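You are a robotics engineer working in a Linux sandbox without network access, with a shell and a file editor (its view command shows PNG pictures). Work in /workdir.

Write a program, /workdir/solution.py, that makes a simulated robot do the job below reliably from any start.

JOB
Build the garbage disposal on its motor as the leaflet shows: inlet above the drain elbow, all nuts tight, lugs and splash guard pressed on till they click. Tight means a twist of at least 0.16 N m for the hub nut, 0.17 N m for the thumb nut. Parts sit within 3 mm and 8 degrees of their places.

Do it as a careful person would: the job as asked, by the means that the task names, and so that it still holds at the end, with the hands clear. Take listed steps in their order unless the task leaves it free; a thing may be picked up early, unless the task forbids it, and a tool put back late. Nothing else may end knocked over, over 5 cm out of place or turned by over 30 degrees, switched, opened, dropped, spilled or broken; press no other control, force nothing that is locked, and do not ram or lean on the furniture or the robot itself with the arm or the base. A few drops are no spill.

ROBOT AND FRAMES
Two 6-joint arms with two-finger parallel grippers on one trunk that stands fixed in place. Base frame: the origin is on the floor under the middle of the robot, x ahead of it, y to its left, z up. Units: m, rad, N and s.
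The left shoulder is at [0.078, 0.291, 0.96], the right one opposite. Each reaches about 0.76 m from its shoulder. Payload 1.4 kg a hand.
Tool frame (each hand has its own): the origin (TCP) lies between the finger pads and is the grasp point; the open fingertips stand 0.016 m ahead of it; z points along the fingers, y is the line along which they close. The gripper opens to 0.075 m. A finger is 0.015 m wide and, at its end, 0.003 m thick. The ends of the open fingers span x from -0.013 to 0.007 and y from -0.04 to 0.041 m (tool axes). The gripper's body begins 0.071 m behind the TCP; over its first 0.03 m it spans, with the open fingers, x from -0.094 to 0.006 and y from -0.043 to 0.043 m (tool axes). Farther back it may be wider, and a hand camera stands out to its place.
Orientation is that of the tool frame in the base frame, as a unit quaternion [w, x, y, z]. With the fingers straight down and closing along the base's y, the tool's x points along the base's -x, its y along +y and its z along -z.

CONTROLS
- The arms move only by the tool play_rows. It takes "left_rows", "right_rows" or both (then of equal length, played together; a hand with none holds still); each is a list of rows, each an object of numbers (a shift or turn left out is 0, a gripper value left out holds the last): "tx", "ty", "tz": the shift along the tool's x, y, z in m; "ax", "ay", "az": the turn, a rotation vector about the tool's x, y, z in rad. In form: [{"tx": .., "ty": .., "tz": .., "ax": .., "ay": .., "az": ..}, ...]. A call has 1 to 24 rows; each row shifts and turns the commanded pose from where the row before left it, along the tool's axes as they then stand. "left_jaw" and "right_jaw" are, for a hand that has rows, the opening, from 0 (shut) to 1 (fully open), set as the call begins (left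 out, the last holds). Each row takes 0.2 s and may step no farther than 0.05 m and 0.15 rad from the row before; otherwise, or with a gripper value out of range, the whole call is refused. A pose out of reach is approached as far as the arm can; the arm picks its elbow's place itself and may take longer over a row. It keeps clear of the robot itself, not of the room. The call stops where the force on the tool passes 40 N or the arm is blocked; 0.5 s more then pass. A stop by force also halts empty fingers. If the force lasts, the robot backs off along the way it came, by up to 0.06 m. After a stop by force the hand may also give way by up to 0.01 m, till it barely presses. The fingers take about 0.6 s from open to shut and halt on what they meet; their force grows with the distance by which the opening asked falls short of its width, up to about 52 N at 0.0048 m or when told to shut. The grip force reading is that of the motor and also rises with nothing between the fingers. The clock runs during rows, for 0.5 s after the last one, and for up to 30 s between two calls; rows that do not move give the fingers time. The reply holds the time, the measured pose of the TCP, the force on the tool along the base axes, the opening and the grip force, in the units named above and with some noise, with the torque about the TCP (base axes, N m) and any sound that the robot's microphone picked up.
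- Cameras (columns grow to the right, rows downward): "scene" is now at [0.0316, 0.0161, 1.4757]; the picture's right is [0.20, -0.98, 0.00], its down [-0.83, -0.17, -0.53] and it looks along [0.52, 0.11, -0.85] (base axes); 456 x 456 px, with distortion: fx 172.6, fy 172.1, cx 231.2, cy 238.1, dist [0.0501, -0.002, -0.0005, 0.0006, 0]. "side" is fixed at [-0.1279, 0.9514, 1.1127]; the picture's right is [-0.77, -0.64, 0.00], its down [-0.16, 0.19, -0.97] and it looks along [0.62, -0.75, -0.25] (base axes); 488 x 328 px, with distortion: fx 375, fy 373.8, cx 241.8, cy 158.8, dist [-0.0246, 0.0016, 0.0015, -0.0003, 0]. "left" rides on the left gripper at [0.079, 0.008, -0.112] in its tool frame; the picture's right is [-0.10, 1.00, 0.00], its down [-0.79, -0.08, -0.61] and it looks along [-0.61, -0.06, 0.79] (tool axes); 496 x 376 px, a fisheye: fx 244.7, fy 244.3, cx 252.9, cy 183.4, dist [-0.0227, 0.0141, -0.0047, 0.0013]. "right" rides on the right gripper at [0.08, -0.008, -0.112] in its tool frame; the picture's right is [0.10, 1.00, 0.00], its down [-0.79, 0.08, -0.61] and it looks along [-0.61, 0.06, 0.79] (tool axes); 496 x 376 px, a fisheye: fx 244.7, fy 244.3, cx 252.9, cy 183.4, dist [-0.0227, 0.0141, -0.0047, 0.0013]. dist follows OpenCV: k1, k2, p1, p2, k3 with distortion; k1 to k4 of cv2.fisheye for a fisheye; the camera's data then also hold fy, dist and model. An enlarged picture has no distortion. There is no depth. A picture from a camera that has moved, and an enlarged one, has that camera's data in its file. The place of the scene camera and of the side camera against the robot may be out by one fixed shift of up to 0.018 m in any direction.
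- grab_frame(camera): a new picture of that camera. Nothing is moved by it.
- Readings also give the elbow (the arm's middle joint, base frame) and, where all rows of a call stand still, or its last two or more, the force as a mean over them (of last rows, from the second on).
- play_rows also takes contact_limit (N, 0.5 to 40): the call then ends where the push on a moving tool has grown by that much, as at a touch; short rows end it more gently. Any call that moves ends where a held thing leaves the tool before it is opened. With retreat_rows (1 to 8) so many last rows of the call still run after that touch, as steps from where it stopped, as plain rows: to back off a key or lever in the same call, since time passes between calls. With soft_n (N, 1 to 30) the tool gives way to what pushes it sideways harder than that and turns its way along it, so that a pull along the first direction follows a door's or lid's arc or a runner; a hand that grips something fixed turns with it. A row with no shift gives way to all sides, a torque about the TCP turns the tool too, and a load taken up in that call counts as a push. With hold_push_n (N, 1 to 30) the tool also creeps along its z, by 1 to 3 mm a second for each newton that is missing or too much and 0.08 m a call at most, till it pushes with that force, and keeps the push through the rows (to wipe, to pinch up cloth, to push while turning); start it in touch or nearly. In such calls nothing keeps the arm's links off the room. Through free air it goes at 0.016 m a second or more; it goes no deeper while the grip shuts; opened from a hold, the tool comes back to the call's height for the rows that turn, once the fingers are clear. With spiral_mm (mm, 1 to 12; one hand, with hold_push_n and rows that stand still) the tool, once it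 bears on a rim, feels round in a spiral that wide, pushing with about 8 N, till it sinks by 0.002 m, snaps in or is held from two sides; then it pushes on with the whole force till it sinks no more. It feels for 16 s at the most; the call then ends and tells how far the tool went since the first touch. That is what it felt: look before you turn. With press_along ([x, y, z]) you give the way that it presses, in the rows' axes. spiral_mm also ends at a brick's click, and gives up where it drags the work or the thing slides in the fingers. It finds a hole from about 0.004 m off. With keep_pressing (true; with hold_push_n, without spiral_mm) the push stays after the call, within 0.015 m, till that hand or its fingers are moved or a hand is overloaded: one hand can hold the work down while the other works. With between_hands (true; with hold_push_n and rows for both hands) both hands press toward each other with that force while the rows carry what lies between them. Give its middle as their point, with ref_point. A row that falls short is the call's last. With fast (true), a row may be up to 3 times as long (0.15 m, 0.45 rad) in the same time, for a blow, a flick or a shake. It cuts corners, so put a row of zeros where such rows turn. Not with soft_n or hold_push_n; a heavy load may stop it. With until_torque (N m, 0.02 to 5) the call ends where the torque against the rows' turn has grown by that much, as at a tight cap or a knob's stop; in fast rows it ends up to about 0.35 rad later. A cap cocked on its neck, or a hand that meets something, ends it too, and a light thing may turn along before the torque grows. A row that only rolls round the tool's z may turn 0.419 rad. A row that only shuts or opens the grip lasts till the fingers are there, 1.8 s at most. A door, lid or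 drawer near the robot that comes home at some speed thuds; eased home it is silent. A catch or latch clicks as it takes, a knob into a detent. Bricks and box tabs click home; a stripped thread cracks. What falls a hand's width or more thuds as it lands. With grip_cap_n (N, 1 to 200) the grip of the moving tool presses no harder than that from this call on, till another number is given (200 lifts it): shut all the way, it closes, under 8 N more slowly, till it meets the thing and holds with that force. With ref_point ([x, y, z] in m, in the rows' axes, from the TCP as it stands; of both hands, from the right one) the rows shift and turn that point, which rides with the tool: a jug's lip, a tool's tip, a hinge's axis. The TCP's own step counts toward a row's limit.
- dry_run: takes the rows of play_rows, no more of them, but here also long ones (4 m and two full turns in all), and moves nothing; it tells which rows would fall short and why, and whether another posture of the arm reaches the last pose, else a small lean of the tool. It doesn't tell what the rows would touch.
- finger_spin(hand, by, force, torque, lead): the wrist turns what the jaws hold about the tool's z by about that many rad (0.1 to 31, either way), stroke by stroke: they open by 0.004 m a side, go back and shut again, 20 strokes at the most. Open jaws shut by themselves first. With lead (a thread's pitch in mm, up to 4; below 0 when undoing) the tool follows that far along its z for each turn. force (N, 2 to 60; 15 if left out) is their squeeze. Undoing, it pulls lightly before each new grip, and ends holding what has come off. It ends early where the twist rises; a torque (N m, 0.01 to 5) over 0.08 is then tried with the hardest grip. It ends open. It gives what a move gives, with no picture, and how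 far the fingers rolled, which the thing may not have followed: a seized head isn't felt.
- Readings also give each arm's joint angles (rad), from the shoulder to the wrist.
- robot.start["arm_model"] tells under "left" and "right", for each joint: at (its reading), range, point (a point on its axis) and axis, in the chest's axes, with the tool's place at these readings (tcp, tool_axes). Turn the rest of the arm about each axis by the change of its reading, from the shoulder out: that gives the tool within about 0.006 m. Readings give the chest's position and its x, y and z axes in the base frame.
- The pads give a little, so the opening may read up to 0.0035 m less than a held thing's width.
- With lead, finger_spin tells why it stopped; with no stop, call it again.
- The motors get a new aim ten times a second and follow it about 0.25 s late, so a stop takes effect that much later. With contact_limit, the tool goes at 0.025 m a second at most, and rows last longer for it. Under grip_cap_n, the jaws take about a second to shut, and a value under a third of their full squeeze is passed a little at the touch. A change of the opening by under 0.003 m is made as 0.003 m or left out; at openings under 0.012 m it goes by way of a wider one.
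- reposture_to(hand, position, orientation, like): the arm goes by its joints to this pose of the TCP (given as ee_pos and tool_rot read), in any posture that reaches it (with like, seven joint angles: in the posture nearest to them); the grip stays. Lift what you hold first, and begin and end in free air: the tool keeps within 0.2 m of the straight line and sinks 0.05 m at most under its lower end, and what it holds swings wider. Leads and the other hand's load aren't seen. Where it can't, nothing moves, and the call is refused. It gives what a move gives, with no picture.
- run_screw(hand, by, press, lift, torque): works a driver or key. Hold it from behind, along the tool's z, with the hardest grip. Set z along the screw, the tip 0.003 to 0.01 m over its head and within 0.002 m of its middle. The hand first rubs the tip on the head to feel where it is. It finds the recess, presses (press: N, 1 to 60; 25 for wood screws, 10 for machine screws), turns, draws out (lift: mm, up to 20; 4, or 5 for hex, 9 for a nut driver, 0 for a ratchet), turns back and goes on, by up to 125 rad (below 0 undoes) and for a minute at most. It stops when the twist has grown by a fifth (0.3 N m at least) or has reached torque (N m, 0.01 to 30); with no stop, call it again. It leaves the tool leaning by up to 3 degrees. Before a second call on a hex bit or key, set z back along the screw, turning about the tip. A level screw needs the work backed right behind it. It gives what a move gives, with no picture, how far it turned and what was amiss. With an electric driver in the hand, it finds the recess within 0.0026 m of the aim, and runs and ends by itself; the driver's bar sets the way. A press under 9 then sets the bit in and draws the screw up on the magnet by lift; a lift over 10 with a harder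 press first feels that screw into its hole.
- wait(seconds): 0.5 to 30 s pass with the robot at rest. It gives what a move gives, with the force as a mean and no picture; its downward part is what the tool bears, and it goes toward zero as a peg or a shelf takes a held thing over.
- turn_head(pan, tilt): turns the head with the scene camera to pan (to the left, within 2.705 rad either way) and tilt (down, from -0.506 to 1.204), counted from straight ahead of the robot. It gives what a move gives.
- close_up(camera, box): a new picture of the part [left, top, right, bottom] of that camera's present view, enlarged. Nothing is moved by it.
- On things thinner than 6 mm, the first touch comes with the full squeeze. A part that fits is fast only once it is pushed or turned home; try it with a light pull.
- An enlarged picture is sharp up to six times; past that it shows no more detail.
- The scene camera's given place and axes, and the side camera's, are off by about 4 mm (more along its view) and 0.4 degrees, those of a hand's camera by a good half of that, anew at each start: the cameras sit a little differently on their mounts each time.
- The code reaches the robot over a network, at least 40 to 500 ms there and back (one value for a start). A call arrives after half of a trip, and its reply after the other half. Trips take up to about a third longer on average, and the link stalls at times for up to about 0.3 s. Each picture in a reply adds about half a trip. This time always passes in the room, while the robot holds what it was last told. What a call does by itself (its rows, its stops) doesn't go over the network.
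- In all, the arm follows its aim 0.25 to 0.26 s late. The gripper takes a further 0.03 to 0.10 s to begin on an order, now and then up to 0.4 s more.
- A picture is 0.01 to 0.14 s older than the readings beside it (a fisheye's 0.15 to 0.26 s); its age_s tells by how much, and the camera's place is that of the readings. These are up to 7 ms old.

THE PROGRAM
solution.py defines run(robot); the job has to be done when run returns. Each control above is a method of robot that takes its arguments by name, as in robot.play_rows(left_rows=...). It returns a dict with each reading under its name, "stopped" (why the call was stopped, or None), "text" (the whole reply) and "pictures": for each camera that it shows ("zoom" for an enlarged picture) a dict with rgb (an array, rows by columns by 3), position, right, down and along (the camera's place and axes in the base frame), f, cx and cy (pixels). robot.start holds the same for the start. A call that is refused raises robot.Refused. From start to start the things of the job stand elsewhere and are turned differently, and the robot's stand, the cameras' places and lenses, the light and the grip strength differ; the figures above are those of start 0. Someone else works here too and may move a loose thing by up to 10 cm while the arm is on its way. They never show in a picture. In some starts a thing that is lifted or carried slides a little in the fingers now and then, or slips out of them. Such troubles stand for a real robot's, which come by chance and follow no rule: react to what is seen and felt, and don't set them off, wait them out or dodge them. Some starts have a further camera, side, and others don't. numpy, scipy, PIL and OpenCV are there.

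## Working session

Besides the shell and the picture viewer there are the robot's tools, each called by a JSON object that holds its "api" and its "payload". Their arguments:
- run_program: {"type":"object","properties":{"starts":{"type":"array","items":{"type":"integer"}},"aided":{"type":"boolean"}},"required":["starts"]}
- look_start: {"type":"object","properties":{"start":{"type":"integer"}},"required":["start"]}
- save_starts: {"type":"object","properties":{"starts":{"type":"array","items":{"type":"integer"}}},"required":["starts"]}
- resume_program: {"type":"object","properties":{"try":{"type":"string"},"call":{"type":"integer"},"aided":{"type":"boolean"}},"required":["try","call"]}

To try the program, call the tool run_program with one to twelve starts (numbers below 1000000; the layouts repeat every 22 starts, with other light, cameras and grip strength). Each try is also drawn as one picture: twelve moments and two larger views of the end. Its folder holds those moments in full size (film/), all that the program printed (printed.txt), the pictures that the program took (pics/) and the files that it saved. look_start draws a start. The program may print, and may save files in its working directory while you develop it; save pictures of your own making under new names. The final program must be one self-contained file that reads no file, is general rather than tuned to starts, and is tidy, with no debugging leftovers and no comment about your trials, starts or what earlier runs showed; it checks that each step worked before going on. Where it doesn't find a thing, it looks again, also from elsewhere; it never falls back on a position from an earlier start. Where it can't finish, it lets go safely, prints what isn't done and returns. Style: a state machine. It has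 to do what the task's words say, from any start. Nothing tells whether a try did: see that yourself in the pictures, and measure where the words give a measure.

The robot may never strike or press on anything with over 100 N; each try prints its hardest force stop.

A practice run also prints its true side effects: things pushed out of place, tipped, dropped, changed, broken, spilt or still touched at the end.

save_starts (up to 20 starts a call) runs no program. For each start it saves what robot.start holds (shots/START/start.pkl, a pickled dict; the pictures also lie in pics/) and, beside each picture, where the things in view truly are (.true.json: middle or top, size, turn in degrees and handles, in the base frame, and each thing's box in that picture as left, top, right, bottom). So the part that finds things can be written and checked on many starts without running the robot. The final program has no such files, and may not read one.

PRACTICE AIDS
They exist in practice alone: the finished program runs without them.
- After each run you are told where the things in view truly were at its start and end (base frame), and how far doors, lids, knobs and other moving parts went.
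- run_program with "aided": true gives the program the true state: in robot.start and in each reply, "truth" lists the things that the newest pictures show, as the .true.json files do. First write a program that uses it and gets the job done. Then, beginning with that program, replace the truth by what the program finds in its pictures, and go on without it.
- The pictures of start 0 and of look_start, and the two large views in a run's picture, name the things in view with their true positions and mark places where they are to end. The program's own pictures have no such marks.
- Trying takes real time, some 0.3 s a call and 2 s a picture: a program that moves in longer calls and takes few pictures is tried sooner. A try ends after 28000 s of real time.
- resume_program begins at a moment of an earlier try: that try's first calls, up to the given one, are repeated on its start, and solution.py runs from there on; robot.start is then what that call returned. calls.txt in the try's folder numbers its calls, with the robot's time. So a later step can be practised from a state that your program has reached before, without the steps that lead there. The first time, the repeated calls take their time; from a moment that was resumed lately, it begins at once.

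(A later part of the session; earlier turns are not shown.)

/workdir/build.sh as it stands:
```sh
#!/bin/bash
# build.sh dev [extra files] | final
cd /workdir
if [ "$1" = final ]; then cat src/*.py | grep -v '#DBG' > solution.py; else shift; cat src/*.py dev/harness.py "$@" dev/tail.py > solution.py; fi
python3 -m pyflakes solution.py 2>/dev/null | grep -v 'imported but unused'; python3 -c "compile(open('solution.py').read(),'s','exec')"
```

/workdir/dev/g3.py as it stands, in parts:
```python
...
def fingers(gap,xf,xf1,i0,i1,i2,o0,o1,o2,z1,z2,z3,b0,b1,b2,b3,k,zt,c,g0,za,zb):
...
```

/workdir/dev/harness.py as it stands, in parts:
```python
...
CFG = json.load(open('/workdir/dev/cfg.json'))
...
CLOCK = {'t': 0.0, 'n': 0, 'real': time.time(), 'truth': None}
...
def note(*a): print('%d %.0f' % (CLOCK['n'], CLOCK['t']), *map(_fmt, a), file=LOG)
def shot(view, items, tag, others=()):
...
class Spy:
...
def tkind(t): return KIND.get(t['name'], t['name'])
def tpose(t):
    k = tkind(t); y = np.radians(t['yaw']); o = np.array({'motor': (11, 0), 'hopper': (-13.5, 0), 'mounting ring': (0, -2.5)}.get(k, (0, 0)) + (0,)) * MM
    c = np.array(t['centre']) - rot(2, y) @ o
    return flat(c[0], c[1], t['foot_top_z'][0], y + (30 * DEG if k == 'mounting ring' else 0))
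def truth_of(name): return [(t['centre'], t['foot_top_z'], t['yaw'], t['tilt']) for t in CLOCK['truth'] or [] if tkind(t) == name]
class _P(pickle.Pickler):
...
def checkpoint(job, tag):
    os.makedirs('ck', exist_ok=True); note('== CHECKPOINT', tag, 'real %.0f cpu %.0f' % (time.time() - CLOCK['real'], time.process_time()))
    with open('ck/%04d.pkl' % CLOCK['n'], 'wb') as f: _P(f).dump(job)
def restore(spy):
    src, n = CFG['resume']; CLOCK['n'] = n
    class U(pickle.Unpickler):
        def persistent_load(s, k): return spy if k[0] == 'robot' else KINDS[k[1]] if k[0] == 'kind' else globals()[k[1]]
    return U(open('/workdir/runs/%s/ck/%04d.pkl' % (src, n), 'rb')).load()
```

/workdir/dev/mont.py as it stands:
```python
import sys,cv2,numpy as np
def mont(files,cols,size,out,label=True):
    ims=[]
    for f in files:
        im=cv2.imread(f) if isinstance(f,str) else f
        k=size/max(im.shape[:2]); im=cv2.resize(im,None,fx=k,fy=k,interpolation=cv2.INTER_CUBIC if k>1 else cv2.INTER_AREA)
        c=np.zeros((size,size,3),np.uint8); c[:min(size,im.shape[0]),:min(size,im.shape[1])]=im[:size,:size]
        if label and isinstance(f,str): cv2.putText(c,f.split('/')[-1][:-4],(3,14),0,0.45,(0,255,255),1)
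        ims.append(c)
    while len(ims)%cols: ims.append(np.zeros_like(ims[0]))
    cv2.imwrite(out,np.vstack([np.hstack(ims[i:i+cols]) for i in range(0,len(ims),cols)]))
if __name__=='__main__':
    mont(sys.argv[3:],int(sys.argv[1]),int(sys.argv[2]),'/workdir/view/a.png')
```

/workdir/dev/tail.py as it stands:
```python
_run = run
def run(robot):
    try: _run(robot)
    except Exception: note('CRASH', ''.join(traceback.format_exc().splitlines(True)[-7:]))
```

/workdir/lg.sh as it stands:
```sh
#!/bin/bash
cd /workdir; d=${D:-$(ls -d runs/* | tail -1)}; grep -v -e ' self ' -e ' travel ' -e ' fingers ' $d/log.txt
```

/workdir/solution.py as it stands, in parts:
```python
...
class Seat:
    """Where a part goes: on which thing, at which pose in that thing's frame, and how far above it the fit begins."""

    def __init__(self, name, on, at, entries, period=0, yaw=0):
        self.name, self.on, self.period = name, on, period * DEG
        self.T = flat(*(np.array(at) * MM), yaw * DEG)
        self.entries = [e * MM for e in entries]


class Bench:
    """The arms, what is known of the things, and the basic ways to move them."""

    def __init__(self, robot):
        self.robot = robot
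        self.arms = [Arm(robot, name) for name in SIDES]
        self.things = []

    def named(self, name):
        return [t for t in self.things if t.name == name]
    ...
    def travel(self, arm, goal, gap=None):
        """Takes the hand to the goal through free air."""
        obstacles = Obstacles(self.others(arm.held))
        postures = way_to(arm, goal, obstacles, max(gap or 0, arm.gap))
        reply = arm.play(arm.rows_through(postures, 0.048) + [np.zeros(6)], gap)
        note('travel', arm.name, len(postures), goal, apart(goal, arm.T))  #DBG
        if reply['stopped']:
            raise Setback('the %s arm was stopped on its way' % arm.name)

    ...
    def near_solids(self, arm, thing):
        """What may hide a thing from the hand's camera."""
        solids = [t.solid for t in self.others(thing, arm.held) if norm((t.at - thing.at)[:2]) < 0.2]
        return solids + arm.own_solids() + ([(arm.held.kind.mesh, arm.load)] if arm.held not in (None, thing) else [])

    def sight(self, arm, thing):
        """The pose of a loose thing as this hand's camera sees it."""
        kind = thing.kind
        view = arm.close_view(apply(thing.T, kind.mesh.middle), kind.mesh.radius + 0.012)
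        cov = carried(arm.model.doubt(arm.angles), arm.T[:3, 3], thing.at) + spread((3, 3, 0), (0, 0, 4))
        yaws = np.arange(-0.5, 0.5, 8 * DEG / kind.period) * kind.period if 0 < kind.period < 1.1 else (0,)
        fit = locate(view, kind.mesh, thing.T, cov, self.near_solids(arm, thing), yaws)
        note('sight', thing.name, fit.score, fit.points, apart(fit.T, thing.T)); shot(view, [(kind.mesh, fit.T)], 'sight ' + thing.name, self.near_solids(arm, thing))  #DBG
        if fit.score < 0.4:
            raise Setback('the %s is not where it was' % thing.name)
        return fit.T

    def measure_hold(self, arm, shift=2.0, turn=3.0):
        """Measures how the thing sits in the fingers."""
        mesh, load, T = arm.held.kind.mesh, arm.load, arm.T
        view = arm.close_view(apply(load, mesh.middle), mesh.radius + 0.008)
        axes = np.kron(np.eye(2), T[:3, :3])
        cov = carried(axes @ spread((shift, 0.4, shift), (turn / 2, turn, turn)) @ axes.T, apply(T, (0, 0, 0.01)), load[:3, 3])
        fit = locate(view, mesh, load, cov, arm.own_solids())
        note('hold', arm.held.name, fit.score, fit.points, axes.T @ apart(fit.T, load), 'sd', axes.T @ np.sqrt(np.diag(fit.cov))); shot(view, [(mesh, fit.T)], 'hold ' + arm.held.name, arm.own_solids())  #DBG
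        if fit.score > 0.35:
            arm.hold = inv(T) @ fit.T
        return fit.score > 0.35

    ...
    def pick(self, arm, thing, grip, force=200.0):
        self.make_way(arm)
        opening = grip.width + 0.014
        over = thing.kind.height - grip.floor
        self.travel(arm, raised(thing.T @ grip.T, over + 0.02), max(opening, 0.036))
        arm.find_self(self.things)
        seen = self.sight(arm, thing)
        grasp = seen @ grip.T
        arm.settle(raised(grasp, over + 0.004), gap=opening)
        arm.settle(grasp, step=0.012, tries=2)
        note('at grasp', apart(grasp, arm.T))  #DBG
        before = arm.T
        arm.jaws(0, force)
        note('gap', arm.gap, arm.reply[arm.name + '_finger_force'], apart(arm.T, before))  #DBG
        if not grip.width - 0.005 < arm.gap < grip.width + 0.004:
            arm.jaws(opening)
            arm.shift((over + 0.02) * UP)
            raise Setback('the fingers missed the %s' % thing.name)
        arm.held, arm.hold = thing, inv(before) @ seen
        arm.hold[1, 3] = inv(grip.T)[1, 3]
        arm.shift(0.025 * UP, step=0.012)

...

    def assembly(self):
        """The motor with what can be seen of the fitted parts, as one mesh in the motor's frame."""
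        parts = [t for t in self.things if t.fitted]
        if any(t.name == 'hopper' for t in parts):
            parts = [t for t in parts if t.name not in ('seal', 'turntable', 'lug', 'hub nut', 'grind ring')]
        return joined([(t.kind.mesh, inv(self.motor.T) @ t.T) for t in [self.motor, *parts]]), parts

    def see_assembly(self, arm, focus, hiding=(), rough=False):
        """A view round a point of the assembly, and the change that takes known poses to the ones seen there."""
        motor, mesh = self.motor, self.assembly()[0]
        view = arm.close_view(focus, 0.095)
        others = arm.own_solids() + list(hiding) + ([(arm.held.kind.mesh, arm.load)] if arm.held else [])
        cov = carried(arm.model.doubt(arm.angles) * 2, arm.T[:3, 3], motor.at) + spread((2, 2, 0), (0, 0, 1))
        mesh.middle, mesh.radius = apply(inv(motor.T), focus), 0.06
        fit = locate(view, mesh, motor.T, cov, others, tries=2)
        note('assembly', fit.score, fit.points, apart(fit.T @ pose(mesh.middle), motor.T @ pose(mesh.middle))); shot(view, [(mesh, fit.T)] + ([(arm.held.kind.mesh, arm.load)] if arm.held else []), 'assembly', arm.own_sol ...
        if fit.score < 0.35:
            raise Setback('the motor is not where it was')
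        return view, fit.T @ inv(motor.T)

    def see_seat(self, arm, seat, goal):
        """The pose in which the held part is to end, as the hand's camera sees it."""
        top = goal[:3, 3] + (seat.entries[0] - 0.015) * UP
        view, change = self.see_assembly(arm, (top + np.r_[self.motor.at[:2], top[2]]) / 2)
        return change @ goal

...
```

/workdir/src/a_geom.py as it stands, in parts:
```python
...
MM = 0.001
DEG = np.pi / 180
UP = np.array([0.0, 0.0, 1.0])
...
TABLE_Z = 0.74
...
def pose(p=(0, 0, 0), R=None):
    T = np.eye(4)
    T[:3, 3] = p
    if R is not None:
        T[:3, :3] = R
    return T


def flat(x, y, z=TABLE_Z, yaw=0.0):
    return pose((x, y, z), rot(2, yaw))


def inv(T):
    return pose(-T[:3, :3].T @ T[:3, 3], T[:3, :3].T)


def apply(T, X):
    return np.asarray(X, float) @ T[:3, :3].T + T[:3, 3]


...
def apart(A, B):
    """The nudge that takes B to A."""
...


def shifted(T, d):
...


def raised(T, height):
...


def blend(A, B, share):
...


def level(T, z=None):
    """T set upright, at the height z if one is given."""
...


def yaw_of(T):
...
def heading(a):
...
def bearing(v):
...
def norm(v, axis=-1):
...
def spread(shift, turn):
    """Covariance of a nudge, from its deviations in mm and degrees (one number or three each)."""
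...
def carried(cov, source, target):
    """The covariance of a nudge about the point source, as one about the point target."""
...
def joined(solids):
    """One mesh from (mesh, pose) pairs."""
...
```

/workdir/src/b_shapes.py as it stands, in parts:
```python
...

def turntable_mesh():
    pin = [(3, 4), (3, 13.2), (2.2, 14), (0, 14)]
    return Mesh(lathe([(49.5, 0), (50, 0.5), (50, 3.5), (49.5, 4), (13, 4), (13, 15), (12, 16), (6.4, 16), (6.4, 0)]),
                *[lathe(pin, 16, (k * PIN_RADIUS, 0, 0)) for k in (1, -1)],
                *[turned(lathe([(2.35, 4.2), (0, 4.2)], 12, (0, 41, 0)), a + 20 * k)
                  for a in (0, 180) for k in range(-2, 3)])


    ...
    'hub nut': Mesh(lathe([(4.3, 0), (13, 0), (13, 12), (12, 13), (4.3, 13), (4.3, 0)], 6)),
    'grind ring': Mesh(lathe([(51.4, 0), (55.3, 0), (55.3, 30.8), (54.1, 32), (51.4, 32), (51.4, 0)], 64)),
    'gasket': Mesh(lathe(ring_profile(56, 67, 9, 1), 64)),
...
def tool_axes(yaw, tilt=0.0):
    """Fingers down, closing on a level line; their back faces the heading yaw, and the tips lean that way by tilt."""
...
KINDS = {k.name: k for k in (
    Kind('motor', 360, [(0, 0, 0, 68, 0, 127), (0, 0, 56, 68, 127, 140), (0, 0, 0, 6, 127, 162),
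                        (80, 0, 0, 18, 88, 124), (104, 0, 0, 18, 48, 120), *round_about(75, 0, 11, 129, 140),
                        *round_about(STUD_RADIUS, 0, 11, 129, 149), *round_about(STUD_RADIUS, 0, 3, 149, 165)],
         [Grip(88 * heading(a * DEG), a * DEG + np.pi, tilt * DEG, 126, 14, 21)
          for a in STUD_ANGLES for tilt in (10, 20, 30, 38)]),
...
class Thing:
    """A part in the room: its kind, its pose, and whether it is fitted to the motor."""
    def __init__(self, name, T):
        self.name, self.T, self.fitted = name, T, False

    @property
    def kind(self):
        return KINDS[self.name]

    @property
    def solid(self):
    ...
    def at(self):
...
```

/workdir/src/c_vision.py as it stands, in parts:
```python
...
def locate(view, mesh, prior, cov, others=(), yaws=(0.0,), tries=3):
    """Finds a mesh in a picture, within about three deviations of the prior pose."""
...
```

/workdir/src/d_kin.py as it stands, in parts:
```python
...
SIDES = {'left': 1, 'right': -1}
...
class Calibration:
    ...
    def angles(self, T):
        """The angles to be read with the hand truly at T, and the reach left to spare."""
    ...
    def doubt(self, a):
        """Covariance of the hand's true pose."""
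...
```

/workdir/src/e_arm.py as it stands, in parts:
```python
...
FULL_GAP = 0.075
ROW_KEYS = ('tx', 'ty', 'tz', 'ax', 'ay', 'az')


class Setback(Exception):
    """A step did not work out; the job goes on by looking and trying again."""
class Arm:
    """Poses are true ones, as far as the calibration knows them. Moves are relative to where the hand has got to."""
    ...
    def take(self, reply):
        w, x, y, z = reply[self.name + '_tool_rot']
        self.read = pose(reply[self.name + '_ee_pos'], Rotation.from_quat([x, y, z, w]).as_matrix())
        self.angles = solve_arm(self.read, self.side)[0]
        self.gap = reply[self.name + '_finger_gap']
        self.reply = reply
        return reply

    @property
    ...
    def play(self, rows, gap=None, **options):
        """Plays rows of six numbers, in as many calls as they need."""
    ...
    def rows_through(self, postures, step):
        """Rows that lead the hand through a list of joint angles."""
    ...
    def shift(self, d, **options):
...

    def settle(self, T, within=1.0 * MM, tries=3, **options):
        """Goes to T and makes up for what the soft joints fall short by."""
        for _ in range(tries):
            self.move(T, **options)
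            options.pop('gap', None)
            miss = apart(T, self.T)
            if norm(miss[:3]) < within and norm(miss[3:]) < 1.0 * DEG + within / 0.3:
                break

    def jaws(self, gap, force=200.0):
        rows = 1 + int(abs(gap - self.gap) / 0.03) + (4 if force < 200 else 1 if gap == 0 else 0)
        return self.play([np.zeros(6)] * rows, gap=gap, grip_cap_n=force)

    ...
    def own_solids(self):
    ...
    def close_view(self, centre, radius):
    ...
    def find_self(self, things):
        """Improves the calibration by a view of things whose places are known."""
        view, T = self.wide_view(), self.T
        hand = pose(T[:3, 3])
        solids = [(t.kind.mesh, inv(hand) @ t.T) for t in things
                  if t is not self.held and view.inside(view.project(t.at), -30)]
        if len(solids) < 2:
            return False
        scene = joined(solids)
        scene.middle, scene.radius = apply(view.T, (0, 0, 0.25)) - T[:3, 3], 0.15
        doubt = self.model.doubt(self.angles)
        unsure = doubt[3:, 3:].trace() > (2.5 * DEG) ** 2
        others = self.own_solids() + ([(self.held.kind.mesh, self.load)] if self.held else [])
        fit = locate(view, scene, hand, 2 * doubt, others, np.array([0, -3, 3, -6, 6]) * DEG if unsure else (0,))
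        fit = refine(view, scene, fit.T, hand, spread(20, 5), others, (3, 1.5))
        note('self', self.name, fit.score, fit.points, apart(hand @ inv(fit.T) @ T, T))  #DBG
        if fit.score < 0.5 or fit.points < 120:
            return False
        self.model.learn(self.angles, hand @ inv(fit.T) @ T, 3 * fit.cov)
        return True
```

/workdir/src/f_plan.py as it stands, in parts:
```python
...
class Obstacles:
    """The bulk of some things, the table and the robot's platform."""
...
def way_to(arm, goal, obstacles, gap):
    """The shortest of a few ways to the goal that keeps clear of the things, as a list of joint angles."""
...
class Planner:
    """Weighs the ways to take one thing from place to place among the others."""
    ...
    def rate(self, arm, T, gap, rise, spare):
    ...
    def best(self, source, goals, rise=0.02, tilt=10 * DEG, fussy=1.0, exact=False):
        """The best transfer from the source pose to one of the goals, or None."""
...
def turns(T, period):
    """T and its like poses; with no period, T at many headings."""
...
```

```bash
cd /workdir && python3 - <<'E'
import re
p='src/e_arm.py';s=open(p).read()
s=s.replace('''ROW_KEYS = ('tx', 'ty', 'tz', 'ax', 'ay', 'az')
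''','''ROW_KEYS = ('tx', 'ty', 'tz', 'ax', 'ay', 'az')
QUIVER = np.array([0.007, 0.011, -0.008, 0.008, -0.010, 0.010])
''')
a=s.index('    def settle(');b=s.index('    def jaws(')
s=s[:a]+'''    def settle(self, T, share=1.0, **options):
        """Goes to T and quivers there, less and less, so that the joints' friction does not hold it off."""
        a = self.model.angles(blend(self.T, T, share))[0]
        rows = self.rows_through([a + k * QUIVER for k in (1, -0.8, 0.6, -0.4, 0.2, 0)], 0.02)
        return self.play(rows, **options)

    def jiggle(self, d, step=2.5 * MM, **options):
        """Shifts the hand slowly, with a slight quiver."""
        n, start = int(np.ceil(norm(d) / step)), self.T
        postures = [self.model.angles(shifted(start, d * k / n))[0] + (k < n) * 0.5 * (-1) ** k * QUIVER
                    for k in range(1, n + 1)]
        return self.play(self.rows_through(postures, 0.02), **options)

'''+s[b:]
s=s.replace("[(self.held.kind.mesh, self.load)] if self.held","[(self.held.mesh, self.load)] if self.held")
s=s.replace("        self.reply = reply\n","        self.reply = reply\n        if 'sound' in reply.get('text', '') or 'heard' in reply.get('text', '') or 'click' in reply.get('text', ''): note('SOUND', {k: v for k, v in reply.items() if 'sound' in k or 'hear' in k or 'micro' in k})  #DBG\n")
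open(p,'w').write(s)
p='src/b_shapes.py';s=open(p).read()
s=s.replace('''        self.name, self.T, self.fitted = name, T, False
''','''        self.name, self.T, self.fitted = name, T, False
        self.squash = 1.0

    @property
    def mesh(self):
        return self.kind.mesh if self.squash == 1 else joined([(self.kind.mesh, np.diag([1, self.squash, 1, 1]))])
''')
open(p,'w').write(s)
E
cat > src/h_skills.py <<'E'


# ---------------------------------------------------------------- handling things

class Seat:
    """Where a part goes: on which thing, at which pose in that thing's frame, and how far above it the fit begins."""

    def __init__(self, name, on, at, entry, period=0, yaw=0):
        self.name, self.on, self.period = name, on, period * DEG
        self.T = flat(*(np.array(at) * MM), yaw * DEG)
        self.entry = entry * MM


class Bench:
    """The arms, what is known of the things, and the basic ways to move them."""

    def __init__(self, robot):
        self.robot = robot
        self.arms = [Arm(robot, name) for name in SIDES]
        self.things = []

    def named(self, name):
        return [t for t in self.things if t.name == name]

    @property
    def motor(self):
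        return self.named('motor')[0]

    def others(self, *left_out):
        return [t for t in self.things if t not in left_out]

    # ---- getting about

    def travel(self, arm, goal, gap=None):
        """Takes the hand to the goal through free air."""
        obstacles = Obstacles(self.others(arm.held))
        postures = way_to(arm, goal, obstacles, max(gap or 0, arm.gap))
        reply = arm.play(arm.rows_through(postures, 0.048) + [np.zeros(6)], gap)
        note('travel', arm.name, len(postures), goal, apart(goal, arm.T))  #DBG
        if reply['stopped']:
            raise Setback('the %s arm was stopped on its way' % arm.name)

    def park(self, arm):
        away = arm.side * 0.6
        home = pose(arm.base + 0.17 * heading(away) + 0.04 * UP, tool_axes(away))
        if norm(arm.T[:3, 3] - home[:3, 3]) > 0.03:
            self.travel(arm, home)

    def make_way(self, arm):
        for other in self.arms:
            if other is not arm:
                self.park(other)

    # ---- seeing with the hand

    def near_solids(self, arm, thing):
        """What may hide a thing from the hand's camera."""
        solids = [t.solid for t in self.others(thing, arm.held) if norm((t.at - thing.at)[:2]) < 0.2]
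        return solids + arm.own_solids() + ([(arm.held.mesh, arm.load)] if arm.held not in (None, thing) else [])

    def sight(self, arm, thing):
        """The pose of a loose thing as this hand's camera sees it."""
        kind = thing.kind
        view = arm.close_view(apply(thing.T, kind.mesh.middle), kind.mesh.radius + 0.012)
        cov = carried(arm.model.doubt(arm.angles), arm.T[:3, 3], thing.at) + spread((3, 3, 0), (0, 0, 4))
        yaws = np.arange(-0.5, 0.5, 8 * DEG / kind.period) * kind.period if 0 < kind.period < 1.1 else (0,)
        fit = locate(view, kind.mesh, thing.T, cov, self.near_solids(arm, thing), yaws)
        note('sight', thing.name, fit.score, fit.points, apart(fit.T, thing.T)); shot(view, [(kind.mesh, fit.T)], 'sight ' + thing.name, self.near_solids(arm, thing))  #DBG
        if fit.score < 0.4:
            raise Setback('the %s is not where it was' % thing.name)
        return fit.T

    def measure_hold(self, arm, shift=2.0, turn=3.0):
        """Measures how the thing sits in the fingers."""
        mesh, load, T = arm.held.mesh, arm.load, arm.T
        view = arm.close_view(apply(load, mesh.middle), mesh.radius + 0.008)
        axes = np.kron(np.eye(2), T[:3, :3])
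        across = shift if arm.held.squash == 1 else 0.05
        cov = carried(axes @ spread((across, 0.4, shift), (turn / 2, turn, turn)) @ axes.T, apply(T, (0, 0, 0.01)), load[:3, 3])
        fit = locate(view, mesh, load, cov, arm.own_solids())
        note('hold', arm.held.name, fit.score, fit.points, axes.T @ apart(fit.T, load)); shot(view, [(mesh, fit.T)], 'hold ' + arm.held.name, arm.own_solids())  #DBG
        if fit.score > 0.35:
            arm.hold = inv(T) @ fit.T
        return fit.score > 0.35

    # ---- taking and leaving

    def pick(self, arm, thing, grip, force=200.0):
        self.make_way(arm)
        opening = grip.width + 0.014
        over = thing.kind.height - grip.floor
        self.travel(arm, raised(thing.T @ grip.T, over + 0.02), max(opening, 0.036))
        arm.find_self(self.things)
        seen = self.sight(arm, thing)
        grasp = seen @ grip.T
        arm.settle(raised(grasp, over + 0.004), gap=opening)
        note('over grasp', apart(raised(grasp, over + 0.004), arm.T))  #DBG
        arm.settle(grasp)
        note('at grasp', apart(grasp, arm.T))  #DBG
        before = arm.T
        arm.jaws(0, force)
        note('gap', arm.gap, arm.reply[arm.name + '_finger_force'], apart(arm.T, before))  #DBG
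        if not grip.width - 0.005 < arm.gap < grip.width + 0.004:
            arm.jaws(opening)
            arm.shift((over + 0.02) * UP)
            raise Setback('the fingers missed the %s' % thing.name)
        if thing.name == 'seal':
            thing.squash = (arm.gap + MM) / grip.width
            seen = seen @ flat(0, 0, 0, bearing((inv(seen) @ before)[:3, 1]) - np.pi / 2)
        arm.held, arm.hold = thing, inv(before) @ seen
        arm.hold[1, 3] = inv(grip.T)[1, 3]
        arm.shift(0.025 * UP, step=0.012)

    def let_go(self, arm, opening, rise):
        thing = arm.held
        thing.T, thing.squash, arm.held = arm.load, 1.0, None
        arm.jaws(opening)
        arm.shift(rise * UP, step=0.015)

    def put_down(self, arm, goal, grip):
        thing = arm.held
        self.travel(arm, raised(goal, 0.02) @ inv(arm.hold))
        self.measure_hold(arm)
        arm.settle(raised(goal, 0.006) @ inv(arm.hold))
        arm.jiggle((goal[2, 3] - arm.load[2, 3] - 3 * MM) * UP)
        self.let_go(arm, grip.width + 0.012, thing.kind.height - grip.floor + 0.02)
        thing.T = level(thing.T, TABLE_Z)
        thing.T = level(self.sight(arm, thing), TABLE_Z)

    # ---- fitting

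    def assembly(self):
        """The motor with what can be seen of the fitted parts, as one mesh in the motor's frame."""
        parts = [t for t in self.things if t.fitted]
        if any(t.name == 'hopper' for t in parts):
            parts = [t for t in parts if t.name not in ('seal', 'turntable', 'lug', 'hub nut', 'grind ring')]
        return joined([(t.kind.mesh, inv(self.motor.T) @ t.T) for t in [self.motor, *parts]]), parts

    def see_assembly(self, arm, focus, hiding=(), rough=False):
        """A view round a point of the assembly, and the change that takes known poses to the ones seen there."""
        motor, mesh = self.motor, self.assembly()[0]
        view = arm.close_view(focus, 0.095)
        others = arm.own_solids() + list(hiding) + ([(arm.held.mesh, arm.load)] if arm.held else [])
        cov = carried(arm.model.doubt(arm.angles) * 2, arm.T[:3, 3], motor.at) + spread((2, 2, 0), (0, 0, 1))
        mesh.middle, mesh.radius = apply(inv(motor.T), focus), 0.06
        fit = locate(view, mesh, motor.T, cov, others, tries=2)
        note('assembly', fit.score, fit.points, apart(fit.T @ pose(mesh.middle), motor.T @ pose(mesh.middle))); shot(view, [(mesh, fit.T)] + ([(arm.held.mesh, arm.load)] if arm.held else []), 'assembly', arm.own_solids())  #DBG
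        if fit.score < 0.35:
            raise Setback('the motor is not where it was')
        return view, fit.T @ inv(motor.T)

    def see_seat(self, arm, seat, goal):
        """The pose in which the held part is to end, as the hand's camera sees it."""
        top = goal[:3, 3] + (seat.entry - 0.015) * UP
        view, change = self.see_assembly(arm, (top + np.r_[self.motor.at[:2], top[2]]) / 2)
        target = change @ goal
        if seat.period == 0:
            target = target @ flat(0, 0, 0, yaw_of(inv(target) @ arm.load))
        return target

    def line_up(self, arm, seat, goal, height, tries=6):
        for attempt in range(tries + 1):
            target = raised(self.see_seat(arm, seat, goal), height)
            miss = apart(target, arm.load)
            note('miss', miss)  #DBG
            if attempt == tries or (norm(miss[:2]) < (0.35 + 0.05 * attempt) * MM and abs(miss[2]) < 2 * MM
                                    and norm(miss[3:]) < 0.8 * DEG):
                return raised(target, -height)
            arm.settle(target @ inv(arm.hold), 1.0 if norm(miss[:3]) > 2.5 * MM else 0.7)
            note('   left', apart(target, arm.load))  #DBG

    def sink(self, arm, target, height):
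        """Lowers the held part toward a height over its target; tells how high it then is."""
        arm.jiggle((target[2, 3] + height - arm.load[2, 3]) * UP)
        note('  sink to', height * 1e3, apart(arm.load, target), arm.reply[arm.name + '_force'])  #DBG
        return arm.load[2, 3] - target[2, 3]
E
cat > dev/x1.py <<'E'
def boot(robot):
    spy=Spy(robot)
    b=restore(spy)
    for a in b.arms: a.take(robot.start)
    if CFG.get('retruth'):
        CLOCK['n']=CFG['retruth']
        b.things=[Thing(tkind(t),tpose(t)) for t in robot.start['truth'] if tkind(t) in KINDS];note(len(b.things),[t.name for t in b.things])
    return b
def bring(b,thing,seat,on,force=200.,tilt=10*DEG,fussy=1,period=None):
    goals=turns(on.T@seat.T,seat.period if period is None else period)
    tr=Planner(b.arms,thing,b.things).best(thing.T,goals,seat.entry+.015,tilt,fussy,True)
    arm=tr.arm;note('plan',thing.name,arm.name,tr.grip.tilt/DEG,tr.cost,arm.model.angles(tr.goal@tr.grip.T)[0])
    b.pick(arm,thing,tr.grip,force)
    b.travel(arm,raised(tr.goal,seat.entry+.015)@inv(arm.hold))
    b.measure_hold(arm)
    g=b.line_up(arm,seat,tr.goal,seat.entry+.004)
    b.cur=(arm,tr,g,seat);checkpoint(b,'lined '+thing.name);note('truth',truth_of(thing.name),truth_of('motor'))
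    return arm,tr,g
def look(b,arm,tr):
    view,ch=b.see_assembly(arm,tr.goal[:3,3]);note('truth',truth_of(arm.held.name),apart(arm.load,ch@tr.goal))
def finish(b,arm,tr,g,thing=None,rise=.04):
    if thing is None:
        thing=arm.held
        b.let_go(arm,tr.grip.width+.006,rise)
    view,ch=b.see_assembly(arm,tr.goal[:3,3],[thing.solid])
    T=ch@tr.goal;T=T@flat(0,0,0,yaw_of(inv(T)@thing.T))
    f=locate(view,thing.kind.mesh,raised(T,.002),spread((1,1,6),(2,2,8)),arm.own_solids()+[(b.assembly()[0],ch@b.motor.T)])
    shot(view,[(thing.kind.mesh,f.T)],'done',arm.own_solids())
    note('RESULT',thing.name,f.score,apart(f.T,T),truth_of(thing.name))
    thing.T=inv(ch)@f.T;thing.fitted=True
    checkpoint(b,'done '+thing.name)
def said(arm): note('SAID',{k:v for k,v in arm.reply.items() if not k.startswith(('left','right','chest','head','text','truth','pict')) and k!='t'})
E
cat > dev/x3.py <<'E'
def run(robot):
    b=boot(robot);m=b.motor
    arm,tr,g=bring(b,b.named('seal')[0],Seat('seal','motor',(0,0,127),35),m,5.)
    if b.sink(arm,g,.018)>.023: return
    b.sink(arm,g,-.004);look(b,arm,tr);finish(b,arm,tr,g)
    arm,tr,g=bring(b,b.named('turntable')[0],Seat('turntable','motor',(0,0,137),25),m)
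    if b.sink(arm,g,.008)>.013: return
    b.sink(arm,g,-.004);look(b,arm,tr);finish(b,arm,tr,g)
    tt=b.named('turntable')[0]
    arm,tr,g=bring(b,b.named('lug')[0],Seat('lug','turntable',(33,0,4),10,180),tt)
    if b.sink(arm,g,-.003)>.008: return
    look(b,arm,tr);said(arm)
    for n in (8,16,28):
        arm.play([np.zeros(6)]*8,hold_push_n=n,press_along=list(arm.T[:3,:3].T@-UP));said(arm);note('push',n,apart(arm.load,g),arm.reply[arm.name+'_force']);look(b,arm,tr)
E
echo '{"keep":1,"resume":["015_start14",14],"retruth":68}' > dev/cfg.json
python3 - <<'E'
p='/workdir/dev/harness.py';s=open(p).read()
s=s.replace("    return U(open(","    job = U(open(").replace("'rb')).load()","'rb')).load()\n    for t in job.things: t.__dict__.setdefault('squash', 1.0)\n    return job")
open(p,'w').write(s)
E
./build.sh dev dev/x1.py dev/x3.py
```

```text
(no output)
```

{"api": "resume_program", "payload": {"try": "018_start14", "call": 68, "aided": true}}

```text
start 14: the program ran to its end; ended at 156 s after 51 calls; force stops 0; side effects: none; picture: runs/019_start14/film.png
truly, at the start (base frame, m): disposal motor middle [0.452, 0.276, 0.823], turned -88.0 degrees; shaft seal middle [0.239, 0.343, 0.745], turned -27.0 degrees; turntable middle [0.455, 0.076, 0.748], turned -97.0 degrees; grind ring middle [0.312, 0.535, 0.756], turned -94.0 degrees; chamber gasket middle [0.349, 0.762, 0.744], turned -73.0 degrees; disposal hopper middle [0.553, 0.527, 0.782], turned 163.0 degrees; mounting ring middle [0.507, -0.136, 0.748], turned 95.0 degrees; disposal stopper middle [0.337, 0.05, 0.755], turned 94.0 degrees; swivel lug middle [0.288, 0.332, 0.745], turned -147.0 degrees; swivel lug middle [0.3, 0.211, 0.745], turned 30.0 degrees; hub nut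 middle [0.238, 0.024, 0.746], turned -63.0 degrees; thumb nut middle [0.318, 0.255, 0.754], turned -156.0 degrees; thumb nut middle [0.579, 0.229, 0.754], turned 178.0 degrees; thumb nut middle [0.309, 0.136, 0.754], turned -74.0 degrees; splash guard middle [0.35, -0.105, 0.75], turned -84.0 degrees
truly, at the end (base frame, m): disposal motor middle [0.385, 0.287, 0.823], turned -106.0 degrees; shaft seal middle [0.388, 0.298, 0.871], turned 147.0 degrees; turntable middle [0.388, 0.298, 0.884], turned -46.0 degrees; grind ring middle [0.312, 0.535, 0.756], turned -94.0 degrees; chamber gasket middle [0.349, 0.762, 0.744], turned -73.0 degrees; disposal hopper middle [0.553, 0.527, 0.782], turned 163.0 degrees; mounting ring middle [0.507, -0.136, 0.748], turned 95.0 degrees; disposal stopper middle [0.337, 0.05, 0.755], turned 94.0 degrees; swivel lug middle [0.288, 0.332, 0.745], turned -147.0 degrees; swivel lug middle [0.3, 0.211, 0.745], turned 30.0 degrees; hub nut middle [0.238, 0.024, 0.746], turned -63.0 degrees; thumb nut middle [0.318, 0.255, 0.754], turned -156.0 degrees; thumb nut middle [0.579, 0.229, 0.754], turned 178.0 degrees; thumb nut middle [0.309, 0.136, 0.754], turned -74.0 degrees; splash guard middle [0.35, -0.105, 0.75], turned -84.0 degrees
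```

```bash
cd /workdir && ./lg.sh | cut -c1-220
```

```text
68 76 15 ['motor', 'seal', 'turntable', 'grind ring', 'gasket', 'hopper', 'mounting ring', 'stopper', 'lug', 'lug', 'hub nut', 'thumb nut', 'thumb nut', 'thumb nut', 'splash guard']
68 76 plan seal left 10 3.36 [-18.2 305.2 273.1 | -40.5 1.7 2.8]
71 80 sight seal 0.668 749 [-0.8 0.8 0.3 | 0.3 0.2 -0.5]
72 84 over grasp [0.1 0.8 1.3 | 0.2 -0.1 -0.7]
73 86 at grasp [0.5 -0.1 0.5 | 0.1 -0.0 -0.1]
74 88 gap 0.0234 9.2 [0.1 -0.0 0.0 | 0.1 -0.1 -0.3]
78 98 hold seal 0.5 609 [0.1 0.1 -0.1 | 0.8 -0.1 -0.2]
79 98 assembly 0.757 435 [-0.5 -0.5 -0.4 | -0.4 0.1 -0.2]
79 98 miss [-2.6 -1.0 -15.8 | -0.7 -0.3 0.0]
80 101    left [0.5 0.6 2.8 | 0.1 -0.4 0.3]
81 101 assembly 0.743 403 [-0.7 0.0 -0.5 | -0.4 0.2 -0.1]
81 101 miss [0.3 1.1 2.7 | 0.0 -0.3 0.0]
82 104    left [1.0 0.4 0.5 | 0.0 -0.3 0.0]
83 104 assembly 0.743 410 [-0.8 -0.5 -0.3 | -0.4 0.3 -0.0]
83 104 miss [0.8 -0.1 0.7 | 0.1 -0.2 0.0]
84 106    left [-0.1 0.2 -0.1 | 0.2 0.2 -0.0]
85 106 assembly 0.749 420 [-0.7 -0.6 -0.4 | -0.4 0.3 -0.0]
85 106 miss [0.0 0.1 -0.2 | 0.2 0.2 -0.0]
85 106 == CHECKPOINT lined seal real 58 cpu 2
85 106 truth [([0.387, 0.297, 0.91], [0.905, 0.915], 148.0, 1)] [([0.385, 0.287, 0.823], [0.74, 0.905], -106.0, 0)]
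86 109   sink to 18 [1.1 0.1 21.3 | -0.1 -0.6 0.1] [5.4, 0.3, 1.3]
87 112   sink to -4 [1.2 0.7 -0.3 | -0.2 -0.6 0.0] [-0.3, 0.1, 3.6]
88 112 assembly 0.692 397 [-0.3 0.4 -0.6 | -0.5 0.1 0.1]
88 112 truth [([0.388, 0.298, 0.871], [0.866, 0.876], 147.0, 0)] [0.6 -0.4 -0.1 | -0.0 -0.4 -0.1]
91 115 assembly 0.71 440 [-1.2 0.3 -0.6 | -0.4 0.4 0.0]
91 115 RESULT seal 0.72 [0.6 0.3 0.9 | -1.5 0.1 -0.3] [([0.388, 0.298, 0.871], [0.866, 0.876], 147.0, 0)]
91 115 == CHECKPOINT done seal real 77 cpu 3
91 115 plan turntable left 10 1.17 [-6.4 289.2 236.8 | -37.4 4.1 16.9]
94 120 sight turntable 0.872 578 [0.1 0.0 1.8 | -0.2 -0.3 0.3]
95 124 over grasp [0.8 -1.2 4.1 | -0.7 -0.3 -0.3]
96 125 at grasp [0.3 0.5 -0.2 | 0.2 -0.1 0.2]
97 127 gap 0.0251 53.1 [-0.1 -0.0 -0.0 | -0.0 0.0 -0.0]
100 132 hold turntable 0.824 532 [-0.4 0.1 -0.3 | 0.2 -0.0 -0.0]
101 132 assembly 0.779 326 [0.0 2.0 -0.1 | 0.1 -0.4 0.0]
101 132 miss [-0.4 2.8 -14.3 | 0.9 0.0 0.0]
102 135    left [1.1 0.1 0.7 | 0.1 0.0 -0.3]
103 135 assembly 0.765 326 [0.1 0.4 0.5 | -0.0 -0.4 -0.1]
103 135 miss [1.1 -1.5 1.3 | -0.0 0.0 -0.0]
104 138    left [0.8 -1.0 0.2 | 0.0 -0.1 -0.1]
105 138 assembly 0.762 324 [0.1 1.0 0.1 | -0.0 -0.4 -0.1]
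105 138 miss [0.8 -0.3 -0.1 | 0.0 -0.0 0.0]
106 140    left [-0.7 -0.1 -1.0 | 0.0 0.1 0.1]
107 140 assembly 0.773 322 [0.1 1.2 0.1 | 0.1 -0.3 0.1]
107 140 miss [-0.7 0.2 -1.0 | 0.1 0.1 0.0]
108 143    left [-0.5 0.0 0.3 | 0.1 0.0 -0.0]
109 143 assembly 0.77 327 [0.1 1.5 0.0 | 0.0 -0.3 -0.1]
109 143 miss [-0.5 0.3 0.3 | 0.1 0.0 0.0]
110 145    left [0.8 0.1 0.9 | -0.1 0.1 -0.0]
111 145 assembly 0.771 324 [-0.0 1.5 -0.0 | -0.0 -0.4 -0.1]
111 145 miss [0.7 0.1 0.9 | -0.1 0.0 -0.0]
112 148    left [1.1 -0.1 0.4 | -0.1 -0.2 0.2]
113 148 assembly 0.774 324 [-0.1 1.3 0.1 | -0.0 -0.4 -0.1]
113 148 miss [1.0 -0.3 0.6 | -0.1 -0.2 -0.0]
113 148 == CHECKPOINT lined turntable real 153 cpu 6
113 148 truth [([0.387, 0.298, 0.913], [0.905, 0.921], -46.0, 0)] [([0.385, 0.287, 0.823], [0.74, 0.905], -106.0, 0)]
114 151   sink to 8 [0.6 -0.0 12.6 | 0.0 -0.1 0.1] [0.2, 0.2, -0.8]
115 153   sink to -4 [0.2 0.0 -0.3 | 0.1 -0.3 0.1] [-0.4, -0.1, 2.1]
116 153 assembly 0.73 376 [0.1 0.9 -0.2 | -0.1 -0.3 -0.1]
116 153 truth [([0.388, 0.298, 0.884], [0.875, 0.893], -46.0, 1)] [0.0 0.4 0.1 | 0.1 -0.4 0.2]
119 156 assembly 0.763 403 [0.0 0.6 -0.1 | -0.0 -0.3 -0.2]
119 156 RESULT turntable 0.795 [-0.1 0.3 0.5 | 0.1 0.4 -0.2] [([0.388, 0.298, 0.884], [0.876, 0.892], -46.0, 0)]
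119 156 == CHECKPOINT done turntable real 173 cpu 6
119 156 CRASH   File "solution.py", line 1357, in run
    arm,tr,g=bring(b,b.named('lug')[0],Seat('lug','turntable',(33,0,4),10,180),tt)
             ~~~~~^^^^^^^^^^^^^^^^^^^^^^^^^^^^^^^^^^^^^^^^^^^^^^^^^^^^^^^^^^^^^^^^
  File "solution.py", line 1327, in bring
    arm=tr.arm;note('plan',thing.name,arm.name,tr.grip.tilt/DEG,tr.cost,arm.model.angles(tr.goal@tr.grip.T)[0])
        ^^^^^^
AttributeError: 'NoneType' object has no attribute 'arm'
```

```bash
cd /workdir && cat > dev/x3.py <<'E'
def run(robot):
    b=boot(robot);m=b.motor
    tt=b.named('turntable')[0]
    for lug in b.named('lug'):
        P=Planner(b.arms,lug,b.things)
        for arm in b.arms:
          note(arm.name,['%.1f'%P.rate(arm,lug.T@g.T,.027,.0285,.003) for g in lug.kind.grips])
          for G in turns(tt.T@flat(.033,0,.004),np.pi): note('  goal',['%.1f'%P.rate(arm,G@g.T,.019,.025,.008) for g in lug.kind.grips])
    arm,tr,g=bring(b,b.named('lug')[1],Seat('lug','turntable',(33,0,4),10,180),tt)
    if b.sink(arm,g,-.003)>.008: return
    look(b,arm,tr);said(arm)
    for n in (8,16,28):
        arm.play([np.zeros(6)]*8,hold_push_n=n,press_along=list(arm.T[:3,:3].T@-UP));said(arm);note('push',n,apart(arm.load,g),arm.reply[arm.name+'_force']);look(b,arm,tr)
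    checkpoint(b,'pushed')
E
cat > res.sh <<'E'
#!/bin/bash
# res.sh RUN CALL : set the checkpoint to resume from
echo "{\"keep\":1,\"resume\":[\"$(basename $(ls -d /workdir/runs/$1_*|head -1))\",$2]}" > /workdir/dev/cfg.json; cat /workdir/dev/cfg.json
E
chmod +x res.sh; ./res.sh 019 119; ./build.sh dev dev/x1.py dev/x3.py
```

```text
{"keep":1,"resume":["019_start14",119]}
```

{"api": "resume_program", "payload": {"try": "019_start14", "call": 119, "aided": true}}

```text
start 14: the program ran to its end; ended at 203 s after 29 calls; force stops 0; side effects: gd lug1 is still touched; picture: runs/020_start14/film.png
truly, at the start (base frame, m): disposal motor middle [0.452, 0.276, 0.823], turned -88.0 degrees; shaft seal middle [0.239, 0.343, 0.745], turned -27.0 degrees; turntable middle [0.455, 0.076, 0.748], turned -97.0 degrees; grind ring middle [0.312, 0.535, 0.756], turned -94.0 degrees; chamber gasket middle [0.349, 0.762, 0.744], turned -73.0 degrees; disposal hopper middle [0.553, 0.527, 0.782], turned 163.0 degrees; mounting ring middle [0.507, -0.136, 0.748], turned 95.0 degrees; disposal stopper middle [0.337, 0.05, 0.755], turned 94.0 degrees; swivel lug middle [0.288, 0.332, 0.745], turned -147.0 degrees; swivel lug middle [0.3, 0.211, 0.745], turned 30.0 degrees; hub nut middle [0.238, 0.024, 0.746], turned -63.0 degrees; thumb nut middle [0.318, 0.255, 0.754], turned -156.0 degrees; thumb nut middle [0.579, 0.229, 0.754], turned 178.0 degrees; thumb nut middle [0.309, 0.136, 0.754], turned -74.0 degrees; splash guard middle [0.35, -0.105, 0.75], turned -84.0 degrees
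truly, at the end (base frame, m): disposal motor middle [0.385, 0.287, 0.823], turned -106.0 degrees; shaft seal middle [0.388, 0.298, 0.871], turned 149.0 degrees; turntable middle [0.388, 0.298, 0.885], turned -43.0 degrees; grind ring middle [0.312, 0.535, 0.756], turned -94.0 degrees; chamber gasket middle [0.349, 0.762, 0.744], turned -73.0 degrees; disposal hopper middle [0.553, 0.527, 0.782], turned 163.0 degrees; mounting ring middle [0.507, -0.136, 0.748], turned 95.0 degrees; disposal stopper middle [0.337, 0.05, 0.755], turned 94.0 degrees; swivel lug middle [0.288, 0.332, 0.745], turned -147.0 degrees; swivel lug middle [0.412, 0.275, 0.883], turned 136.0 degrees; hub nut middle [0.238, 0.024, 0.746], turned -63.0 degrees; thumb nut middle [0.318, 0.255, 0.754], turned -156.0 degrees; thumb nut middle [0.579, 0.229, 0.754], turned 178.0 degrees; thumb nut middle [0.309, 0.136, 0.754], turned -74.0 degrees; splash guard middle [0.35, -0.105, 0.75], turned -84.0 degrees; disposal leaflet middle [0.734, 0.005, 0.873], turned -95.0 degrees
```

```bash
cd /workdir && ./lg.sh | cut -c1-260
```

```text
119 156 left ['inf', 'inf', 'inf', 'inf', 'inf', 'inf', 'inf', 'inf', 'inf', 'inf', 'inf', 'inf', 'inf', 'inf']
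119 156   goal ['4.4', '3.5', '4.2', '5.0', '5.6', '5.8', '6.5', 'inf', 'inf', 'inf', 'inf', 'inf', 'inf', 'inf']
119 156   goal ['inf', 'inf', 'inf', 'inf', 'inf', 'inf', 'inf', '4.4', '3.5', '4.2', '5.0', '5.6', '5.8', '6.5']
119 156 right ['inf', 'inf', 'inf', 'inf', 'inf', 'inf', 'inf', 'inf', 'inf', 'inf', 'inf', 'inf', 'inf', 'inf']
119 156   goal ['inf', 'inf', 'inf', 'inf', 'inf', 'inf', 'inf', 'inf', 'inf', 'inf', 'inf', 'inf', 'inf', 'inf']
119 156   goal ['inf', 'inf', 'inf', 'inf', 'inf', 'inf', 'inf', 'inf', 'inf', 'inf', 'inf', 'inf', 'inf', 'inf']
119 156 left ['inf', 'inf', 'inf', 'inf', 'inf', 'inf', 'inf', '5.0', 'inf', 'inf', 'inf', 'inf', 'inf', 'inf']
119 156   goal ['4.4', '3.5', '4.2', '5.0', '5.6', '5.8', '6.5', 'inf', 'inf', 'inf', 'inf', 'inf', 'inf', 'inf']
119 156   goal ['inf', 'inf', 'inf', 'inf', 'inf', 'inf', 'inf', '4.4', '3.5', '4.2', '5.0', '5.6', '5.8', '6.5']
119 156 right ['inf', 'inf', 'inf', 'inf', 'inf', 'inf', 'inf', 'inf', 'inf', 'inf', 'inf', 'inf', 'inf', 'inf']
119 156   goal ['inf', 'inf', 'inf', 'inf', 'inf', 'inf', 'inf', 'inf', 'inf', 'inf', 'inf', 'inf', 'inf', 'inf']
119 156   goal ['inf', 'inf', 'inf', 'inf', 'inf', 'inf', 'inf', 'inf', 'inf', 'inf', 'inf', 'inf', 'inf', 'inf']
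119 156 plan lug left -12 9.78 [-206.7 701.0 -307.3 | -9.7 8.5 -30.8]
123 165 sight lug 0.812 588 [0.3 -0.4 0.1 | 0.1 0.5 -0.2]
124 168 over grasp [-0.4 -0.7 0.8 | 0.2 -0.2 -0.1]
125 170 at grasp [1.6 -0.4 0.8 | -0.0 -0.3 0.1]
126 171 gap 0.0119 53.4 [-0.2 0.5 -0.1 | 0.2 0.2 0.0]
129 178 hold lug 0.848 510 [-1.0 0.0 0.4 | 1.4 1.0 -0.1]
130 178 assembly 0.796 484 [-1.1 2.0 0.4 | -0.2 0.5 0.1]
130 178 miss [-2.1 4.1 -13.4 | -0.1 -0.8 -0.1]
131 181    left [-0.1 -0.6 2.3 | 0.2 -0.5 -0.3]
132 181 assembly 0.796 469 [-1.2 1.6 0.2 | -0.1 0.6 -0.1]
132 181 miss [-0.2 -1.0 2.2 | 0.3 -0.4 -0.5]
133 183    left [-0.0 0.4 1.9 | 0.1 -0.1 -0.1]
134 183 assembly 0.799 468 [-1.1 0.7 0.5 | -0.0 0.5 -0.3]
134 183 miss [0.0 -0.5 2.2 | 0.2 -0.2 -0.2]
135 186    left [-0.0 -1.0 -0.4 | -0.1 0.1 -0.2]
136 186 assembly 0.797 474 [-1.4 1.1 0.4 | -0.1 0.5 -0.3]
136 186 miss [-0.3 -0.7 -0.4 | -0.2 0.1 -0.2]
137 188    left [-0.3 0.1 -1.4 | 0.2 0.2 0.1]
138 188 assembly 0.793 475 [-1.0 1.6 0.3 | -0.3 0.5 -0.1]
138 188 miss [0.1 0.7 -1.4 | 0.1 0.2 0.3]
139 190    left [0.6 0.5 -0.8 | 0.2 0.1 0.0]
140 190 assembly 0.798 472 [-1.3 1.3 0.3 | -0.1 0.6 -0.1]
140 190 miss [0.3 0.2 -0.8 | 0.3 0.2 -0.0]
140 190 == CHECKPOINT lined lug real 173 cpu 3
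140 190 truth [([0.288, 0.332, 0.745], [0.74, 0.751], -147.0, 0), ([0.41, 0.274, 0.901], [0.895, 0.907], 134.0, 1)] [([0.385, 0.287, 0.823], [0.74, 0.905], -106.0, 0)]
141 193   sink to -3 [0.2 -0.0 0.5 | -0.1 -0.4 -0.0] [0.0, -0.3, 1.8]
142 193 assembly 0.804 419 [-1.1 1.3 0.2 | -0.1 0.5 -0.1]
142 193 truth [([0.288, 0.332, 0.745], [0.74, 0.751], -147.0, 0), ([0.411, 0.275, 0.887], [0.881, 0.893], 134.0, 1)] [-0.0 0.0 0.6 | -0.2 -0.3 -0.1]
142 193 SAID {'stopped': None}
143 196 SAID {'stopped': None}
143 196 push 8 [1.7 0.1 -2.3 | -0.1 -1.0 -0.2] [6.7, -2.0, 8.6]
144 196 assembly 0.727 426 [-0.2 1.5 -0.3 | -0.1 0.1 0.1]
144 196 truth [([0.288, 0.332, 0.745], [0.74, 0.751], -147.0, 0), ([0.411, 0.275, 0.885], [0.879, 0.89], 134.0, 1)] [0.7 -0.1 -1.8 | -0.2 -0.5 -0.4]
145 199 SAID {'stopped': None}
145 199 push 16 [2.2 0.5 -3.8 | 0.4 -2.1 -0.6] [4.9, -3.3, 14.3]
146 199 assembly 0.684 417 [-0.1 1.7 -1.0 | 0.0 0.2 0.1]
146 199 truth [([0.288, 0.332, 0.745], [0.74, 0.751], -147.0, 0), ([0.411, 0.275, 0.884], [0.878, 0.89], 135.0, 3)] [1.1 0.2 -2.6 | 0.2 -1.8 -0.8]
147 202 SOUND {'heard': 'snap'}
147 202 SAID {'stopped': None, 'heard': 'snap'}
147 202 push 28 [1.0 1.6 -7.5 | 0.7 -2.7 -1.1] [5.0, -5.8, 24.1]
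148 202 assembly 0.638 410 [-2.1 2.1 -3.0 | -0.3 0.5 0.1]
148 202 truth [([0.288, 0.332, 0.745], [0.74, 0.751], -147.0, 0), ([0.412, 0.275, 0.883], [0.876, 0.89], 136.0, 6)] [1.8 0.8 -4.2 | 0.9 -2.7 -1.3]
148 202 == CHECKPOINT pushed real 201 cpu 5
```

```bash
cd /workdir && grep -A1 -E "^14[357] " runs/020_start14/spy.txt | sed -E 's/right_[a-z_ ]+: (\[[^]]*\]|[0-9.]+);//g; s/chest.*//' | cut -c1-900; python3 dev/mont.py 3 496 runs/020_start14/ov/0140_assembly.jpg runs/020_start14/ov/0142_assembly.jpg runs/020_start14/ov/0148_assembly.jpg
```

```text
143 play_rows {'left_rows': 8, 'hold_push_n': 8, 'press_along': [np.float64(-0.19199650475443977), np.float64(-0.011613131455459605), np.float64(0.9813268962684536)]} 
    t: 196.4; left_ee_pos: [0.4122, 0.2757, 0.9]; left_tool_rot: [-0.104, 0.374, 0.92, 0.06]; left_force: [6.7, -2.0, 8.6]; left_mean force: [5.58, -1.93, 7.78]; left_ft_torque: [-0.04, 0.11, 0.01]; left_finger_gap: 0.0119; left_finger_force: 52.7; left_joint angles: [0.206, 0.658, 0.0, 1.333, 1.335, 1.726, -0.552]; left_elbow: [0.238, 0.2629, 1.169];          left joints allow a turn about the tool's z of: [1.396, -2.618]; 
--
145 play_rows {'left_rows': 8, 'hold_push_n': 16, 'press_along': [np.float64(-0.18475555909635408), np.float64(-0.0192853497855602), np.float64(0.9825952669673522)]} 
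    t: 199.3; left_ee_pos: [0.4123, 0.276, 0.8983]; left_tool_rot: [-0.096, 0.376, 0.919, 0.068]; left_force: [4.9, -3.3, 14.3]; left_mean force: [5.96, -3.25, 14.09]; left_ft_torque: [-0.09, 0.09, 0.08]; left_finger_gap: 0.0119; left_finger_force: 53.0; left_joint angles: [0.209, 0.641, 0.0, 1.365, 1.302, 1.737, -0.552]; left_elbow: [0.2338, 0.263, 1.1718];          left joints allow a turn about the tool's z of: [1.396, -2.618]; 
--
147 play_rows {'left_rows': 8, 'hold_push_n': 28, 'press_along': [np.float64(-0.1774020168182517), np.float64(-0.03993060190815458), np.float64(0.9833280589203531)]} 
    t: 202.2; left_ee_pos: [0.4108, 0.277, 0.8946]; left_tool_rot: [-0.092, 0.38, 0.918, 0.073]; left_force: [5.0, -5.8, 24.1]; left_mean force: [6.74, -4.81, 23.49]; left_ft_torque: [-0.37, 0.14, 0.11]; left_finger_gap: 0.0122; left_finger_force: 53.2; left_joint angles: [0.215, 0.628, 0.0, 1.398, 1.272, 1.747, -0.555]; left_elbow: [0.2309, 0.2628, 1.174];          left joints allow a turn about the tool's z of: [1.396, -2.618]; 
```

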